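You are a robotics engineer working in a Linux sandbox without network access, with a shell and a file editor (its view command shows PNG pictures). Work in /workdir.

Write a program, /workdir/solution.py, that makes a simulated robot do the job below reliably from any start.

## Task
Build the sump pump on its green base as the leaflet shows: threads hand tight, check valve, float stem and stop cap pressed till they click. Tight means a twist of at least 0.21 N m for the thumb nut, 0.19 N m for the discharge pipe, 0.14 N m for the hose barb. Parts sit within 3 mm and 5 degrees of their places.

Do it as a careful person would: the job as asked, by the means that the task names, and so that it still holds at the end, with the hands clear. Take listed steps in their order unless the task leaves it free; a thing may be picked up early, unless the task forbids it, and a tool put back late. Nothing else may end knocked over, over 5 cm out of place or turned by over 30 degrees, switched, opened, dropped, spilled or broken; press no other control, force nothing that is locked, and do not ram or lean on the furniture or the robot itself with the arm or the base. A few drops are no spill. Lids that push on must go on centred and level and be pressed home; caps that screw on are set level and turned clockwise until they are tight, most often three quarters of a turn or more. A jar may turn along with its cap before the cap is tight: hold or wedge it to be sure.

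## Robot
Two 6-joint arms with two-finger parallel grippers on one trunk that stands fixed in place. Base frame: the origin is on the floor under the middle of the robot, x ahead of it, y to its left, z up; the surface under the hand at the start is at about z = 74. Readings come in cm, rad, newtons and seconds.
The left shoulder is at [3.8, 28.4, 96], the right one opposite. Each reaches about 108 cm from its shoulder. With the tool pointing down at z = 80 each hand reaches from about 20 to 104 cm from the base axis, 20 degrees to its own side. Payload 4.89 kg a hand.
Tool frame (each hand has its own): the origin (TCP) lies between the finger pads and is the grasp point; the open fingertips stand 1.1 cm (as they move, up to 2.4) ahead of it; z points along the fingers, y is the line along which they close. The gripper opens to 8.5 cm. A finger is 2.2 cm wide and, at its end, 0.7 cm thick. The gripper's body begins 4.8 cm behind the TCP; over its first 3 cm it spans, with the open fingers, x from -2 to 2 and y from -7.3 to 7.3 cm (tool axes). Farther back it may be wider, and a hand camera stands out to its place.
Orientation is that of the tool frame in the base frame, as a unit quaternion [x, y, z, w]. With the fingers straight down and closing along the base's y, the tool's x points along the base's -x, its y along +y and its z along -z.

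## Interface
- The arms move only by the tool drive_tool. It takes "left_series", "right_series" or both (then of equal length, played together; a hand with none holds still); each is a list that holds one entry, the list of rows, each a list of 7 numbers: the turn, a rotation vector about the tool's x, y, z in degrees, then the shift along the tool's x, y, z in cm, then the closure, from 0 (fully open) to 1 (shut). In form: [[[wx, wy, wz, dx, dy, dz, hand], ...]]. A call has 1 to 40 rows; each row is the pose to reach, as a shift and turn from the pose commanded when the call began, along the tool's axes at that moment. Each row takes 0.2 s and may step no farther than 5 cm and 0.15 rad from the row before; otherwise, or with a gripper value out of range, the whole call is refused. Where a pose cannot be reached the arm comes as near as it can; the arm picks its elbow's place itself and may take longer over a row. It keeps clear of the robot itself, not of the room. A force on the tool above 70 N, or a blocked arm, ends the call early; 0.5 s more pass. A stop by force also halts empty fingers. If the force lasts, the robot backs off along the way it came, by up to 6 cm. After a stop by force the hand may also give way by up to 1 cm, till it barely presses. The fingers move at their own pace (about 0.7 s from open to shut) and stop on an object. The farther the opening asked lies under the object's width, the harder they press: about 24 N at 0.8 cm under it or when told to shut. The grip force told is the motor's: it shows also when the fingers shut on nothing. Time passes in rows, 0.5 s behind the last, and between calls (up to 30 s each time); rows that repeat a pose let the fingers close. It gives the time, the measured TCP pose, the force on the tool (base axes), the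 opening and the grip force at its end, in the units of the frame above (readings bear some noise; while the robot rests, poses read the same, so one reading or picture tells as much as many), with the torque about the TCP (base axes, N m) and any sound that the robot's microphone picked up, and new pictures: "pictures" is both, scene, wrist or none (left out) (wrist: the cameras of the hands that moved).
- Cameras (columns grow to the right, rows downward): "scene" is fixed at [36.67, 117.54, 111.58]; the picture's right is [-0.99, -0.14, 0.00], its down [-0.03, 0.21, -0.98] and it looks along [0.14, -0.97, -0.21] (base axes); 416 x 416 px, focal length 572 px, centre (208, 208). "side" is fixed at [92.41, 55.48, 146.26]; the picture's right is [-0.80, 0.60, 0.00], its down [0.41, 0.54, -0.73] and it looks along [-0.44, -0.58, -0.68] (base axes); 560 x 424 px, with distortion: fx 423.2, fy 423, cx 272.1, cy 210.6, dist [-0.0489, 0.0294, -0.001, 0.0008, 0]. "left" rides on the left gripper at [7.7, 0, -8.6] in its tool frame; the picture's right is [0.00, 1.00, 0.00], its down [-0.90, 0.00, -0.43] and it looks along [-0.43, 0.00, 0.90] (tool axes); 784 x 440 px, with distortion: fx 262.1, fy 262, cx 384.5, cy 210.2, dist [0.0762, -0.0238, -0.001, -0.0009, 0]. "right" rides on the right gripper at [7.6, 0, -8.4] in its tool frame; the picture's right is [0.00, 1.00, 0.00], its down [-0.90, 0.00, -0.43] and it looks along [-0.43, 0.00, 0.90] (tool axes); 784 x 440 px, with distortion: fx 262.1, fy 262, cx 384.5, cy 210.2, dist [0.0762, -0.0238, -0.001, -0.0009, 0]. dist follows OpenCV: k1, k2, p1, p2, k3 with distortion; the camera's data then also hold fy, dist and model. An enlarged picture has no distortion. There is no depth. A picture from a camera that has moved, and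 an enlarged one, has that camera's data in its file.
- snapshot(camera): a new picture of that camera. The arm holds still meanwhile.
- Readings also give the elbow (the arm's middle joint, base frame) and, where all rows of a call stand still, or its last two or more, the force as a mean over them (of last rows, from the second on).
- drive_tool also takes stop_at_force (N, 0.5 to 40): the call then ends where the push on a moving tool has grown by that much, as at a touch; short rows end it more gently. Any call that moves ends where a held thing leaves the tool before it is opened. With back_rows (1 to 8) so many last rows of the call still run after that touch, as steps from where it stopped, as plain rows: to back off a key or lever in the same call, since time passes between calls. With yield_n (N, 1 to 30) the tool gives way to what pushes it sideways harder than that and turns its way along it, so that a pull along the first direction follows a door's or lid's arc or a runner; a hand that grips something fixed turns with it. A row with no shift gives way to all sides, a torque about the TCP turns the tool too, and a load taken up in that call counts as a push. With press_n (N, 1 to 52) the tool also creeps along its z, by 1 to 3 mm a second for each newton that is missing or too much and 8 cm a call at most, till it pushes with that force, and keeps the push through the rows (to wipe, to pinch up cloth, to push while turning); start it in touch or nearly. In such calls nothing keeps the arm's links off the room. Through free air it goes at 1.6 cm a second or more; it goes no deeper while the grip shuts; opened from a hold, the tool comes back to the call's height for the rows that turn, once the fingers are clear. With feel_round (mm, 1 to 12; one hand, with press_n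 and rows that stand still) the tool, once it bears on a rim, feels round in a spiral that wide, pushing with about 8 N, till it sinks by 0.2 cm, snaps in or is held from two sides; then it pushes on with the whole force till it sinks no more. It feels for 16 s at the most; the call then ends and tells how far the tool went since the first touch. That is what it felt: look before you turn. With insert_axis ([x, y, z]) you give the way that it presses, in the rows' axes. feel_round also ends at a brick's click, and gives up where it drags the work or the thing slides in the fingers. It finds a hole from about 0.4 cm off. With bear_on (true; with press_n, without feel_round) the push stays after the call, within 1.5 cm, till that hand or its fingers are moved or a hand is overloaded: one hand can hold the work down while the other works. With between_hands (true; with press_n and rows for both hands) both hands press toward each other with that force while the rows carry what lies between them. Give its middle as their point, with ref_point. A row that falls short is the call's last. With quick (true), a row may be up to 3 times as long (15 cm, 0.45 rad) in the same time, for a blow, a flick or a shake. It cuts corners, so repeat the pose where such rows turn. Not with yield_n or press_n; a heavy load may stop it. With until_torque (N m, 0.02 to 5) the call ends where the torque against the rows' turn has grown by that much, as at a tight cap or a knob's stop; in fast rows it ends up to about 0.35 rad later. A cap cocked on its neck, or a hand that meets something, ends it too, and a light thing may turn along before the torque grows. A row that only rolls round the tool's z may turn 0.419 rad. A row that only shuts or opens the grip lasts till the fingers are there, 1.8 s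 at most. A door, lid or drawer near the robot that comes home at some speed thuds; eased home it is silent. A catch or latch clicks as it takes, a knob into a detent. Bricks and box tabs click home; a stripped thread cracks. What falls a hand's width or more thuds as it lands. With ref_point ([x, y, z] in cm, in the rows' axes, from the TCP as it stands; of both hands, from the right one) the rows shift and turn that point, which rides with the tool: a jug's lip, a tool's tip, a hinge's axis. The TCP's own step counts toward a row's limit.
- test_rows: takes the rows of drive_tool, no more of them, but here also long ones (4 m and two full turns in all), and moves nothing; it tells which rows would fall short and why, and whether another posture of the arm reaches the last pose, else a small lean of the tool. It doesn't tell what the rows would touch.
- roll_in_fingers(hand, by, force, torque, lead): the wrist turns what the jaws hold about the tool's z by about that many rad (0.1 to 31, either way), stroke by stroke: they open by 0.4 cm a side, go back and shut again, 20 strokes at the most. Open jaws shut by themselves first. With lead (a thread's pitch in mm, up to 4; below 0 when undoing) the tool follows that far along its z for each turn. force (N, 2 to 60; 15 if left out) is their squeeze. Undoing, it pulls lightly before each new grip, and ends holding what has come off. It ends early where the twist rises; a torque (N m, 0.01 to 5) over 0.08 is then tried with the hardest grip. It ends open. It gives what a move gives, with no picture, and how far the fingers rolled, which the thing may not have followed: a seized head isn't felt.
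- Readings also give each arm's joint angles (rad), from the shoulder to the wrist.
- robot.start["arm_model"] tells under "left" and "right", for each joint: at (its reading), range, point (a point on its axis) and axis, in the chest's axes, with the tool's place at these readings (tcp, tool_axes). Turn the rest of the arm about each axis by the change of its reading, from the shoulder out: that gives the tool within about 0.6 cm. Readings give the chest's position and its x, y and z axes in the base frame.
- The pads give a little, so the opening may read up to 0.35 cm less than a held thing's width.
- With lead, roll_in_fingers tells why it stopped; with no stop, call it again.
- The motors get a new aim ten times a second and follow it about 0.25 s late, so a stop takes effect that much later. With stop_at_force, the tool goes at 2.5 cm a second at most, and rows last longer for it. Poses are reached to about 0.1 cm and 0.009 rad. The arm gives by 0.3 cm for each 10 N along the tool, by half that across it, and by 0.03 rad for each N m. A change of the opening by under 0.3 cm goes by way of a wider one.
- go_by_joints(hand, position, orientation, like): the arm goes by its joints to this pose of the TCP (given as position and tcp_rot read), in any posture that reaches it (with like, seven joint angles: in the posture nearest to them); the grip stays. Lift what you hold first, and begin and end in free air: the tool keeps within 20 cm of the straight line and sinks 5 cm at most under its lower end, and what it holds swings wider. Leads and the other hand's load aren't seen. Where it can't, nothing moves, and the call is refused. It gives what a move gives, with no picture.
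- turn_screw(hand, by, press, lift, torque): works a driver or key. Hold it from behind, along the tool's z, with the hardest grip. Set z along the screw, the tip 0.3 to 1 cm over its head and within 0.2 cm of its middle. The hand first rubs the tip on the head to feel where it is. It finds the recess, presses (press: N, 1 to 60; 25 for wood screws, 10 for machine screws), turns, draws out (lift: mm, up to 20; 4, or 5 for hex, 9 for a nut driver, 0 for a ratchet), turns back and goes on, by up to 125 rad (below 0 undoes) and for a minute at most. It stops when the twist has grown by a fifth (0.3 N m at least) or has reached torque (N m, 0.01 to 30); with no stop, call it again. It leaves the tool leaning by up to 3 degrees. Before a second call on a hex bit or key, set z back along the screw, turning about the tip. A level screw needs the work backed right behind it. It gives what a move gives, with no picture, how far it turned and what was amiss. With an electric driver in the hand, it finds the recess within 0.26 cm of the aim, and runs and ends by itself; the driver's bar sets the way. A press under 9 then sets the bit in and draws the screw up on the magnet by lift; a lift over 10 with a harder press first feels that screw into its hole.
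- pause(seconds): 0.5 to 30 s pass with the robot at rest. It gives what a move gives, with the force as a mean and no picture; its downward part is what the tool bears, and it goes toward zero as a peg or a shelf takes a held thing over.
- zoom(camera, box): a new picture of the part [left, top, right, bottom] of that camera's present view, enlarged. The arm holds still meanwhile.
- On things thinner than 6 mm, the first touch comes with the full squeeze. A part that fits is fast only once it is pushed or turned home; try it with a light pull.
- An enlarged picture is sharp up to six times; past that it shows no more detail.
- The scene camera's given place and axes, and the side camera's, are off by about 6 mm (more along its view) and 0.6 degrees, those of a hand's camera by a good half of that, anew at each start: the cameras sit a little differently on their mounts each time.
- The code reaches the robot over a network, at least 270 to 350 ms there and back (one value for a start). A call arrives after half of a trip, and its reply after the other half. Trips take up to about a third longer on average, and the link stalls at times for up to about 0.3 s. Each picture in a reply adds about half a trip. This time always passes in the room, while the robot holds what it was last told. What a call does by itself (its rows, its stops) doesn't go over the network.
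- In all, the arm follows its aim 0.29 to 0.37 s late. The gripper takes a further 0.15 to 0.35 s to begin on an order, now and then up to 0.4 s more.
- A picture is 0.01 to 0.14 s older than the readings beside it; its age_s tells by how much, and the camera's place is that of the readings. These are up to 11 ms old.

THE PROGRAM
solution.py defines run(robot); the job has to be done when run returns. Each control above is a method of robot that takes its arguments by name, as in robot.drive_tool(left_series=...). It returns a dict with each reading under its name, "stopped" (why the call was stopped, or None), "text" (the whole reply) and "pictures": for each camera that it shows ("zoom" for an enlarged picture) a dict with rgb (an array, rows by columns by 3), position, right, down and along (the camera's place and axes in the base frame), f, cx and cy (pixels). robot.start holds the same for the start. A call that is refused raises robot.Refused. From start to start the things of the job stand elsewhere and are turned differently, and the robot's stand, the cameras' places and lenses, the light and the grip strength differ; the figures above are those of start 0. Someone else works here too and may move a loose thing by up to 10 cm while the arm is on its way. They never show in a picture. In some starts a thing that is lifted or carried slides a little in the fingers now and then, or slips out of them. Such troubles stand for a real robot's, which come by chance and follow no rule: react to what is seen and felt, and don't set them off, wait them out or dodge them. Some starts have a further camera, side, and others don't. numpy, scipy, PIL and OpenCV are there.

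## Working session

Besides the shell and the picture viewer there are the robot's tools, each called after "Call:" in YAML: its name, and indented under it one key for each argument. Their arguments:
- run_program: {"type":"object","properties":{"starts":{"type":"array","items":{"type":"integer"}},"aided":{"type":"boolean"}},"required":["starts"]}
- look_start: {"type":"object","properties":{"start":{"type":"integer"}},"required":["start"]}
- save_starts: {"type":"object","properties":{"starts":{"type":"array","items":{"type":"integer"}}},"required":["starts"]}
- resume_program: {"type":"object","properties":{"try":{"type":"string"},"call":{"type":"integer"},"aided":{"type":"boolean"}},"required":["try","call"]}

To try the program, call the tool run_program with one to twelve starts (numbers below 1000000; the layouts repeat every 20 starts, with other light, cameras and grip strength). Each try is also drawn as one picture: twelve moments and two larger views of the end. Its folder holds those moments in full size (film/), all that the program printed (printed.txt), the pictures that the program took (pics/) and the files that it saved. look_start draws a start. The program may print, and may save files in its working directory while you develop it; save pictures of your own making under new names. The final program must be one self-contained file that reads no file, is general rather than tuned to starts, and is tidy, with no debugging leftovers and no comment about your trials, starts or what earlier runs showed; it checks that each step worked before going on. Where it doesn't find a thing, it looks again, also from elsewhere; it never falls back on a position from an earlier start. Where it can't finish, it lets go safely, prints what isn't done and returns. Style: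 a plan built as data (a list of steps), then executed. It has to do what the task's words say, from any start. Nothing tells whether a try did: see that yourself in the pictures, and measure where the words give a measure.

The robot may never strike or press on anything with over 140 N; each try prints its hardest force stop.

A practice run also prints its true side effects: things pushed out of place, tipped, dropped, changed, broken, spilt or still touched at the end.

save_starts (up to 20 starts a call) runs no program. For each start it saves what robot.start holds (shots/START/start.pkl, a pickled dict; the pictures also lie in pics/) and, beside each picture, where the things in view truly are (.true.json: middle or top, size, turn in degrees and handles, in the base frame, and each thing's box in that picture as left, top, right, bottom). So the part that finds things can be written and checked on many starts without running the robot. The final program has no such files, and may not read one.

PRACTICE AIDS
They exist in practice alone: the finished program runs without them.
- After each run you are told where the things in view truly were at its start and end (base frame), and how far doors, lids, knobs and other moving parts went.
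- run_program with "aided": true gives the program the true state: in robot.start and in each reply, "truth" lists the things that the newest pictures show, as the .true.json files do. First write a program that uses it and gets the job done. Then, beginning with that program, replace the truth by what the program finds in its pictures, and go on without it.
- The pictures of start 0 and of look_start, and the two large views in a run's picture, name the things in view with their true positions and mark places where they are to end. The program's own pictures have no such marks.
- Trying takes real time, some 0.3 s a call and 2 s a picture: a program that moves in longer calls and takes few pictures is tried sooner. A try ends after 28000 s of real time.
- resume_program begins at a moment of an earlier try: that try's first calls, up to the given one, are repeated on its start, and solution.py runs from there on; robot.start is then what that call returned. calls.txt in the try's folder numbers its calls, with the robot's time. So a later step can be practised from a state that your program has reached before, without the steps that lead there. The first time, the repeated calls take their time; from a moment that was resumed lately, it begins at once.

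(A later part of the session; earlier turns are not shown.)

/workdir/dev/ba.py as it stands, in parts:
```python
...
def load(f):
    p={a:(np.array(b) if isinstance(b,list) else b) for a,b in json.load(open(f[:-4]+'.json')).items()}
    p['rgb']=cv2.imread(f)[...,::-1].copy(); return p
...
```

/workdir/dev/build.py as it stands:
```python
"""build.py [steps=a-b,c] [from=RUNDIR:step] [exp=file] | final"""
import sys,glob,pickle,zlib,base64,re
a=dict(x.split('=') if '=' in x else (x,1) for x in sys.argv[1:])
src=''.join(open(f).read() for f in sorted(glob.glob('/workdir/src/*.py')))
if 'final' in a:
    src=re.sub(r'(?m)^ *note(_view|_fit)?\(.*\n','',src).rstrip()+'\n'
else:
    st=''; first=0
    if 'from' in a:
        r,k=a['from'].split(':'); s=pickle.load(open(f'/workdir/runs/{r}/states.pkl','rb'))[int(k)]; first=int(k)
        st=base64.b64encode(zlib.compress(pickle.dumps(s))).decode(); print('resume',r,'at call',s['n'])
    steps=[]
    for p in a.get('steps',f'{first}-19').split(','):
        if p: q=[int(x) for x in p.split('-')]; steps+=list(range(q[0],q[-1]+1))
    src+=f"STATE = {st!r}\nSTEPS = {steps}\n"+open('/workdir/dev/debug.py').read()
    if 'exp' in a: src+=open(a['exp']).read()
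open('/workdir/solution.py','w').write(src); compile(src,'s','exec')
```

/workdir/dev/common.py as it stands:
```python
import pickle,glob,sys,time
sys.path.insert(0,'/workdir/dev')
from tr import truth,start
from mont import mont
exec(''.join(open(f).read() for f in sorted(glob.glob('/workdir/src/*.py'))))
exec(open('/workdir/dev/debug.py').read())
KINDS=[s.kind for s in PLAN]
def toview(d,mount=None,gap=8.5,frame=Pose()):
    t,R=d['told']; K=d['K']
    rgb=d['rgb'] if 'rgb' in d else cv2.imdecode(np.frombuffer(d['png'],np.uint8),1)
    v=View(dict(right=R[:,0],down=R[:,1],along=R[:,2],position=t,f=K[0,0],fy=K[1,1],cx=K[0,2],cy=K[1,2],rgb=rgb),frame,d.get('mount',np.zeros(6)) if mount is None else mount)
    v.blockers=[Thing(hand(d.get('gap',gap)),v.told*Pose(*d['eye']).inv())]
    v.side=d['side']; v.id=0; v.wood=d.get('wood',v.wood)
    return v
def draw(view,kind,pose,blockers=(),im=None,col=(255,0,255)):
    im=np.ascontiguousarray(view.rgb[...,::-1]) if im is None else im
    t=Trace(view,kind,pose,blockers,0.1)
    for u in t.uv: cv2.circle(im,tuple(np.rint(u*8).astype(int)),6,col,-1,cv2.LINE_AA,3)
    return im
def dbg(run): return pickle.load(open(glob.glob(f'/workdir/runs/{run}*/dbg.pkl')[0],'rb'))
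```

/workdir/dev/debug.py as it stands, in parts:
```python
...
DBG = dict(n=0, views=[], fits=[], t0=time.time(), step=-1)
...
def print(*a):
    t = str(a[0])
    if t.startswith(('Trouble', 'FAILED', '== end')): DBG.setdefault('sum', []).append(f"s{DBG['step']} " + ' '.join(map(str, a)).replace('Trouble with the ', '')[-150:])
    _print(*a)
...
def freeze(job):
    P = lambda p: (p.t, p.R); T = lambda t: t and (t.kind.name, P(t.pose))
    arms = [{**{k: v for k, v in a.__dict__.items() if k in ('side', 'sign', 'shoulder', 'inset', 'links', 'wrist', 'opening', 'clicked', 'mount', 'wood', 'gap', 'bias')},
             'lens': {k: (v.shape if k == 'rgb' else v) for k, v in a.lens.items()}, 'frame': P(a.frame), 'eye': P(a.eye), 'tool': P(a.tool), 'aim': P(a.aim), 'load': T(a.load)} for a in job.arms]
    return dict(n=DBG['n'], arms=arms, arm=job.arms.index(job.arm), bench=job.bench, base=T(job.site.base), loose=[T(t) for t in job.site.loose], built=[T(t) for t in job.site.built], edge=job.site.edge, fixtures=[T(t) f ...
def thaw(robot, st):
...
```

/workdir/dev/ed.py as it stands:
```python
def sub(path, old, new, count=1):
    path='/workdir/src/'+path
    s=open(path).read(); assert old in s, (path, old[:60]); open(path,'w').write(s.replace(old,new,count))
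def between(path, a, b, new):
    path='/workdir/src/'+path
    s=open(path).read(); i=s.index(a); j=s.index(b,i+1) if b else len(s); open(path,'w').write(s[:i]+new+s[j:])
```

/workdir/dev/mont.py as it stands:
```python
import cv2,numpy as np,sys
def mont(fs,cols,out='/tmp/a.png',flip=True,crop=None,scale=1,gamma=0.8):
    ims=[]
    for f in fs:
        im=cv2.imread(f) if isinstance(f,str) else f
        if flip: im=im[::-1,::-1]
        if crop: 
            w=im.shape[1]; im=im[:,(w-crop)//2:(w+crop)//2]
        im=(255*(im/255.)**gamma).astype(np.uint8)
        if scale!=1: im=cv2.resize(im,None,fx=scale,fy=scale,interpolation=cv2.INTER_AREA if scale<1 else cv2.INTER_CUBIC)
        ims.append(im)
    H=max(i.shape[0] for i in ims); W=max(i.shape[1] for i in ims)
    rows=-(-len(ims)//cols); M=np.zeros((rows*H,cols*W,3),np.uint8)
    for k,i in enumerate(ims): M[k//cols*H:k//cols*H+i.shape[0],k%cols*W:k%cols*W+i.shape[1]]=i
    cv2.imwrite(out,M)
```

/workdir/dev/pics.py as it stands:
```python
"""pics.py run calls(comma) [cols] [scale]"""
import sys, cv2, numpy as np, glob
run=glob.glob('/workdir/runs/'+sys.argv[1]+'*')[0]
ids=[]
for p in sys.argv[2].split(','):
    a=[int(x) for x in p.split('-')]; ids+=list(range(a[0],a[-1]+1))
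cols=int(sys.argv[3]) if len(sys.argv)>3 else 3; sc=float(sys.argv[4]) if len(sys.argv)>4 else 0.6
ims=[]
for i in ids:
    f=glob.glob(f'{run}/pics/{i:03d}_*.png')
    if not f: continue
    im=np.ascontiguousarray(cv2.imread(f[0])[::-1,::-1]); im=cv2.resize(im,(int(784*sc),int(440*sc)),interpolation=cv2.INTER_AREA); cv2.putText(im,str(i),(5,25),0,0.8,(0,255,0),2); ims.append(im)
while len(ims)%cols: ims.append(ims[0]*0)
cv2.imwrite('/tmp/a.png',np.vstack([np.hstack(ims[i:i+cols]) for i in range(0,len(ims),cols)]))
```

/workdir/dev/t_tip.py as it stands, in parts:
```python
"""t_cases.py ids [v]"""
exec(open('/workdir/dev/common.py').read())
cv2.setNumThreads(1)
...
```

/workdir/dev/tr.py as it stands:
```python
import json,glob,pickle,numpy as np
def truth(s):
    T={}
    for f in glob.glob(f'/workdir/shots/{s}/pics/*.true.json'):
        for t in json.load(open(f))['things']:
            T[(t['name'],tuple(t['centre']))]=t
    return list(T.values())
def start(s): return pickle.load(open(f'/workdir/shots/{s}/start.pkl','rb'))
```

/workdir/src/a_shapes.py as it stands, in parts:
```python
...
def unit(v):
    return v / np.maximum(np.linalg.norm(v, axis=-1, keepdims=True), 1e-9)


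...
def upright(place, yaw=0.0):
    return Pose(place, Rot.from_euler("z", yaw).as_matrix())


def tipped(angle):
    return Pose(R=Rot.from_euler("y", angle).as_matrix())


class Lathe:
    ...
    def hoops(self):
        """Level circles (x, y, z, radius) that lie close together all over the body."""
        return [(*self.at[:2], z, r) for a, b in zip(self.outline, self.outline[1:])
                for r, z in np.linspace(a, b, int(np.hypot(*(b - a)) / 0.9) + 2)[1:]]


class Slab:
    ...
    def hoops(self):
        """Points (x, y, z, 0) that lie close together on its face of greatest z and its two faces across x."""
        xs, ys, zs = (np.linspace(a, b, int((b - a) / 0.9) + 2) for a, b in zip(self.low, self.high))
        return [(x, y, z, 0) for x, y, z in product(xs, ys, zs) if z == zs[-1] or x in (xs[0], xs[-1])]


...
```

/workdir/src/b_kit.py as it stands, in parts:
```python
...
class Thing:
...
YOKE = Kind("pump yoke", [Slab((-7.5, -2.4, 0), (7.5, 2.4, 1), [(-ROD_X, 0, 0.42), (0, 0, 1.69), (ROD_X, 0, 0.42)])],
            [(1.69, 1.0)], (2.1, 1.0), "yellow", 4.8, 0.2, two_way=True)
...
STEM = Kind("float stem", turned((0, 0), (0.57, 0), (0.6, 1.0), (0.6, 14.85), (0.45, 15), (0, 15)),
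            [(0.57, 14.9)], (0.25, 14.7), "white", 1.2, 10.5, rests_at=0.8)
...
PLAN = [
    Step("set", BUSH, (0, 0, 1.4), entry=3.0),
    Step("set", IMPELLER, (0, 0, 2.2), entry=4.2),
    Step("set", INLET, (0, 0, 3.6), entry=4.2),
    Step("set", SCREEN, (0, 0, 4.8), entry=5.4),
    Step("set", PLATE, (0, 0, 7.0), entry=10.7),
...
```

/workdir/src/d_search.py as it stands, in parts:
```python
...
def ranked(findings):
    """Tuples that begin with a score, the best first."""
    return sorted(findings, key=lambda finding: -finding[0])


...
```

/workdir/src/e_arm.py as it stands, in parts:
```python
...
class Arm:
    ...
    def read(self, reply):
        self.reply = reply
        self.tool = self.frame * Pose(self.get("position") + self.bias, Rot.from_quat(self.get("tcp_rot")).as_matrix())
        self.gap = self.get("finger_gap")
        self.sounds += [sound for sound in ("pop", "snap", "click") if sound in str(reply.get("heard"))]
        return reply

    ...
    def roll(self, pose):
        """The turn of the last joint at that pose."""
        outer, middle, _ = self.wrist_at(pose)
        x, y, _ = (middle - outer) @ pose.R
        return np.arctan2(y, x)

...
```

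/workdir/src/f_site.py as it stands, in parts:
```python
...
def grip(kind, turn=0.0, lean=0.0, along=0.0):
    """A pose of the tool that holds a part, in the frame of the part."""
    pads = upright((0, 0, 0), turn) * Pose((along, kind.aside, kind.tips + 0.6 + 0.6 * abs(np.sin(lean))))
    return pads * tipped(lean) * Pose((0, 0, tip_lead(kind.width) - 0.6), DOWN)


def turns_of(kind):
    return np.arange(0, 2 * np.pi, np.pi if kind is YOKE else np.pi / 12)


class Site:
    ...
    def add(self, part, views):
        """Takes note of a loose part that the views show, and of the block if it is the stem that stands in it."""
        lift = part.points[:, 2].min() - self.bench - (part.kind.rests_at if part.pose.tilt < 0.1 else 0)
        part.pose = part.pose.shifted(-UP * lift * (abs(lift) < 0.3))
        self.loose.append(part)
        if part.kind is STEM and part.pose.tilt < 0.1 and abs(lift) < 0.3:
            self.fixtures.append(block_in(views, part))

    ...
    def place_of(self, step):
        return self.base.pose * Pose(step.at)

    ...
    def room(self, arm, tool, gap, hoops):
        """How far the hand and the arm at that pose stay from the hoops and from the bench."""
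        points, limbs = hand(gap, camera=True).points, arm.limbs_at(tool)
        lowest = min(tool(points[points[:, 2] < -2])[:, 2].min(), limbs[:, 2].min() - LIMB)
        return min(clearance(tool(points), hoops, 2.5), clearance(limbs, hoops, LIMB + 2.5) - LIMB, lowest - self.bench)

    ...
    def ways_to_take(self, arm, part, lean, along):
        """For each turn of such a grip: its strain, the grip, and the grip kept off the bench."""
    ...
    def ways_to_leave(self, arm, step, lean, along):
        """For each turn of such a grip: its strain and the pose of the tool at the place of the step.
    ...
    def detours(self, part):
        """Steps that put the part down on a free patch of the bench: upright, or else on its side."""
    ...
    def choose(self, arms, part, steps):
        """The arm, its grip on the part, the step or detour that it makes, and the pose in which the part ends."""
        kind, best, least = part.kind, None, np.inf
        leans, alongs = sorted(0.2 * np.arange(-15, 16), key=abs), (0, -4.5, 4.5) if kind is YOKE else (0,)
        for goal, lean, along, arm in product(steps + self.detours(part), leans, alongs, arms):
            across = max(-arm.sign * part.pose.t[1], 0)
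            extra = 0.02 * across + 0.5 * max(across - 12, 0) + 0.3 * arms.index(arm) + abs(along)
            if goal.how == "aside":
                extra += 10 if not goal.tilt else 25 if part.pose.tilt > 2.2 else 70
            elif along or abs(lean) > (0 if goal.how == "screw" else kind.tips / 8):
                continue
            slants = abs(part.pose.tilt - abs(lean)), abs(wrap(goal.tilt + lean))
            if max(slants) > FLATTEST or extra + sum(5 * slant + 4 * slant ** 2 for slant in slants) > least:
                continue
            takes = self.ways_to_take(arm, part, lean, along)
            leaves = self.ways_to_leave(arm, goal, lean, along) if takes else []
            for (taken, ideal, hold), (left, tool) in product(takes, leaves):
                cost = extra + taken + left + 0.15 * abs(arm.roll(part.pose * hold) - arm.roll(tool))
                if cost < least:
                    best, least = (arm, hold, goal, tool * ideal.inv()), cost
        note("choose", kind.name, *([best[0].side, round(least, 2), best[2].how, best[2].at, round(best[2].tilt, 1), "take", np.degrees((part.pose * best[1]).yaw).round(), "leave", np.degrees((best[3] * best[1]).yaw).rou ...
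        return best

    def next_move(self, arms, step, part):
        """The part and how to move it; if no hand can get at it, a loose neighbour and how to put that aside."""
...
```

```bash
cd /workdir && export OMP_NUM_THREADS=1 OPENBLAS_NUM_THREADS=1 && cat > dev/graft.py <<'EOF'
"""graft.py SURVEYRUN FINALRUN step pic arm : writes FINALRUN/states.pkl for resuming after the zoom that made that picture"""
exec(open('/workdir/dev/common.py').read())
sv,fr,k,pic,side=sys.argv[1:6]; k=int(k)
job=thaw(None,pickle.load(open(f'/workdir/runs/{sv}/states.pkl','rb'))[99]); site=job.site
for j,s in enumerate(PLAN[:k+1]):
    if s.entry:
        site.loose.remove(min((p for p in site.loose if p.kind is s.kind),key=lambda p:np.linalg.norm(p.pose.t-site.place_of(s).t)))
        if j<k: site.built.append(Thing(s.kind,site.place_of(s)))
ids=sorted(int(f.split('/')[-1].split('_')[0]) for f in glob.glob(f'/workdir/runs/{fr}/pics/*zoom.png'))
calls=[int(l.split()[0]) for l in open(f'/workdir/runs/{fr}/calls.txt') if 'zoom' in l]
DBG['n']=calls[ids.index(int(pic))]-1; job.arm=job.arms[side=='right']
pickle.dump({k:freeze(job)},open(f'/workdir/runs/{fr}/states.pkl','wb')); print('call',DBG['n'])
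EOF
cat > dev/exp_graft.py <<'EOF'
def before(job, robot):
    for arm in job.arms:
        arm.aim = arm.tool; arm.opening = arm.gap
EOF
python3 dev/graft.py 031_start78 030_start78 16 512 right; cat > /tmp/t6.py <<'EOF'
exec(open('/workdir/dev/common.py').read())
job=thaw(None,pickle.load(open('/workdir/runs/030_start78/states.pkl','rb'))[16]); site=job.site
a,b=np.array([69.63,-8.78,74.13]),np.array([70.83,-6.53,88.91]); d=unit(b-a)
print(site.base.pose.t)
part=Thing(STEM,site.base.pose*upright(a-(72.5,5.5,74),np.arctan2(d[1],d[0]))*tipped(np.arccos(d[2]))); site.add(part,[])
try: site.next_move(job.arms[::-1],PLAN[16],part)
except Trouble as t: print(t)
EOF
python3 /tmp/t6.py
```

```text
call 461
[72.4   5.47 73.95]
    choose float stem
    choose float stem
    choose stop cap right 10.06 aside (-18.0, -6.0, 0.0) 0 take 30.0 leave 45.0 slants 0.0 0.0 slack 25.4 29.2 room 2.5 2.5
```

```bash
cd /workdir && export OMP_NUM_THREADS=1 OPENBLAS_NUM_THREADS=1 && sed -i '/^try: site.next_move/,$d' /tmp/t6.py && cp /tmp/t6.py /tmp/t7.py && cat >> /tmp/t7.py <<'EOF'
for arm in job.arms:
  for lean in 0.2*np.arange(-5,6):
    tk=site.ways_to_take(arm,part,lean,0); lv=site.ways_to_leave(arm,PLAN[16],lean,0)
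    rooms=[(site.room(arm,part.pose*grip(STEM,t,lean),2.5,site.hoops(but=part)),part.pose*grip(STEM,t,lean)) for t in turns_of(STEM)]; r,tool=ranked(rooms)[0]
    print(arm.side,round(lean,1),len(tk),len(lv),'room',round(r,2),'slant',round(np.pi-tool.tilt,2),'roll',round(arm.roll(tool),2))
EOF
python3 /tmp/t7.py; grep -n -A14 "^def clearance" src/a_shapes.py; grep -n -A10 "^def headroom" src/a_shapes.py
```

```text
[72.4   5.47 73.95]
left -1.0 0 10 room 0.04 slant 0.84 roll 2.2
left -0.8 0 11 room 0.03 slant 0.64 roll 2.07
left -0.6 0 13 room 0.02 slant 0.44 roll 1.43
left -0.4 0 19 room 0.04 slant 0.23 roll 1.64
left -0.2 0 22 room 0.09 slant 0.03 roll 1.58
left 0.0 0 22 room 0.0 slant 0.17 roll 3.08
left 0.2 0 22 room 0.09 slant 0.03 roll -1.57
left 0.4 0 22 room 0.04 slant 0.23 roll -1.5
left 0.6 0 15 room 0.02 slant 0.44 roll -1.71
left 0.8 0 10 room 0.03 slant 0.64 roll -1.07
left 1.0 0 7 room 0.04 slant 0.84 roll -0.94
right -1.0 0 4 room 0.04 slant 0.84 roll 1.17
right -0.8 0 4 room 0.03 slant 0.64 roll 1.16
right -0.6 0 5 room 0.02 slant 0.44 roll 0.55
right -0.4 0 12 room 0.04 slant 0.23 roll 0.82
right -0.2 0 16 room 0.09 slant 0.03 roll 0.78
right 0.0 0 22 room 0.0 slant 0.17 roll 2.29
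right 0.2 0 14 room 0.09 slant 0.03 roll -2.37
right 0.4 0 12 room 0.04 slant 0.23 roll -2.32
right 0.6 0 7 room 0.02 slant 0.44 roll -2.59
right 0.8 0 4 room 0.03 slant 0.64 roll -1.98
right 1.0 0 4 room 0.04 slant 0.84 roll -1.97
178:def clearance(points, hoops, limit):
179-    """The least distance, up to the limit, of the points from the hoops and from all that lies under these."""
180-    beside, above = gaps(points, hoops, limit)
181-    return np.sqrt((beside ** 2 + np.maximum(above, 0) ** 2).min(initial=limit ** 2))
182-
183-
184-def headroom(points, hoops, margin):
185-    """How far the points have to rise to pass over the hoops with that margin."""
186-    beside, above = gaps(points, hoops, margin)
187-    return margin - above[beside < margin].min(initial=margin)
188-
189-
190-def straight_hoop(point, away):
191-    """A hoop so wide that it is a straight line through the point; its middle lies in the direction away."""
192-    return (*np.add(point, np.multiply(away, 1e4)), 1e4)
184:def headroom(points, hoops, margin):
185-    """How far the points have to rise to pass over the hoops with that margin."""
186-    beside, above = gaps(points, hoops, margin)
187-    return margin - above[beside < margin].min(initial=margin)
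188-
189-
190-def straight_hoop(point, away):
191-    """A hoop so wide that it is a straight line through the point; its middle lies in the direction away."""
192-    return (*np.add(point, np.multiply(away, 1e4)), 1e4)
193-
194-
```

```bash
cd /workdir && export OMP_NUM_THREADS=1 OPENBLAS_NUM_THREADS=1 && cat > /tmp/e.py <<'EOF'
exec(open('dev/ed.py').read())
sub('f_site.py','''        leans, alongs = sorted(0.2 * np.arange(-15, 16), key=abs), (0, -4.5, 4.5) if kind is YOKE else (0,)
        for goal, lean, along, arm in product(steps + self.detours(part), leans, alongs, arms):
''','''        leans, off = sorted(0.2 * np.arange(-15, 16), key=abs), 4.5 if kind is YOKE else 0.6
        for goal, lean, along, arm in product(steps + self.detours(part), leans, (0, -off, off), arms):
''')
sub('f_site.py',''' + 0.3 * arms.index(arm) + abs(along)
''',''' + 0.3 * arms.index(arm)
            if along:
                extra += 4.5 if kind is YOKE else 25
''')
sub('f_site.py','''            elif along or abs(lean) > (0''','''            elif max(abs(lean), abs(along)) > (0''')
EOF
python3 /tmp/e.py; cp /tmp/t6.py /tmp/t7.py; cat >> /tmp/t7.py <<'EOF'
t=time.time(); r=site.next_move(job.arms[::-1],PLAN[16],part); print(time.time()-t, r[2].t)
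EOF
python3 /tmp/t7.py;  python3 dev/build.py from=030_start78:16 exp=dev/exp_graft.py
```

```text
[72.4   5.47 73.95]
    choose float stem right 37.26 click (0.0, 9.8, 1.4) 0 take 62.0 leave -15.0 slants 0.23 0.4 slack 23.4 9.3 room 0.6 2.24
2.374004364013672 [-1.31  0.   13.01]
resume 030_start78 at call 461
```

Call:
resume_program:
  try: "030_start78"
  call: 461

```text
start 78: the program ran to its end; ended at 1296 s after 93 calls; force stops 0; side effects: none; picture: runs/032_start78/film.png
truly, at the start (base frame, cm): thrust bush middle [64.4, 21.3, 74.4], turned 112.0 degrees; impeller middle [55.3, 20.4, 78.2], turned -97.0 degrees; inlet plate middle [69.1, 30.9, 75.3], turned -85.0 degrees; intake screen middle [53.2, 30.7, 75.4], turned -177.0 degrees; seal plate middle [82.8, 29.3, 75.4], turned -74.0 degrees; shaft seal middle [60.5, 8.4, 74.6], turned -3.0 degrees; pump motor middle [52.8, -8.2, 79.0], turned 178.0 degrees; pump yoke middle [51.3, 7.3, 74.5], turned 1.0 degrees; float spacer middle [89.3, 7.9, 75.5], turned 30.0 degrees; float middle [59.4, -27.1, 76.5], turned 151.0 degrees; thumb nut middle [57.7, 1.5, 74.7], turned 0.0 degrees; thumb nut middle [83.4, 14.4, 74.7], turned -96.0 degrees; discharge pipe middle [73.5, -12.3, 78.2], turned 171.0 degrees; check valve middle [52.9, -16.8, 77.0], turned -101.0 degrees; hose barb middle [73.1, -22.0, 76.5], turned -36.0 degrees; float stem middle [85.0, -13.6, 82.3], turned -68.0 degrees
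truly, at the end (base frame, cm): thrust bush middle [72.4, 5.5, 75.8], turned 101.0 degrees; impeller middle [72.5, 5.5, 80.4], turned -112.0 degrees; inlet plate middle [72.5, 5.5, 78.8], turned -116.0 degrees; intake screen middle [72.4, 5.6, 80.2], turned 138.0 degrees; seal plate middle [72.4, 5.5, 82.3], turned -103.0 degrees; shaft seal middle [72.5, 5.5, 82.9], turned 17.0 degrees; pump motor middle [72.5, 5.4, 87.3], turned -92.0 degrees; pump yoke middle [72.4, 5.6, 90.3], turned 90.0 degrees; float spacer middle [72.4, 15.3, 78.9], turned 10.0 degrees; float middle [72.5, 15.3, 82.9], turned -179.0 degrees; thumb nut middle [66.5, 5.5, 91.5], turned 22.0 degrees; thumb nut middle [78.5, 5.5, 91.5], turned 100.0 degrees; discharge pipe middle [72.5, -4.3, 81.7], turned -174.0 degrees; check valve middle [72.5, -4.3, 86.9], turned -87.0 degrees; hose barb middle [72.5, -4.3, 91.2], turned -19.0 degrees; float stem middle [72.5, 15.3, 82.9], turned -140.0 degrees
                                                                                                                                                                                                                                                                                                                                                                                                                                                                                                                                                                                                                                                                                                                                                                                                                                                                                                                                                                                                                                                                                                                                                                                                                                                                                                                                                                                                                                                                    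                                                                                                                                                                                                                                                                                                                                                                                                                                                                                                                                                                                                                                                                                                                                                                                                                                                                                                                                                                                                                                                               .
s16 examined 0.78 tilt 10
s19 == end after call 553, real 2156
```

```bash
cd /workdir && grep -c -i "snap" runs/032_start78/printed.txt; python3 dev/build.py final && python3 dev/lint.py; ls runs/030_start87/pics | grep png | sort -n | awk -F_ '$1>100&&$1<175{printf "%s ",$1}'; python3 dev/pics.py 030_start87 118-165 5 0.36
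```

```text
2
word 1191 """Takes note of a loose part that the views show, and of the block if it is the stem that stands in it."""
unused def run
unused local edges {'eye'}
undefined top x
1962 lines
103 105 113 115 118 122 125 127 135 137 139 147 150 152 156 161 163 166 168 170 173 
```

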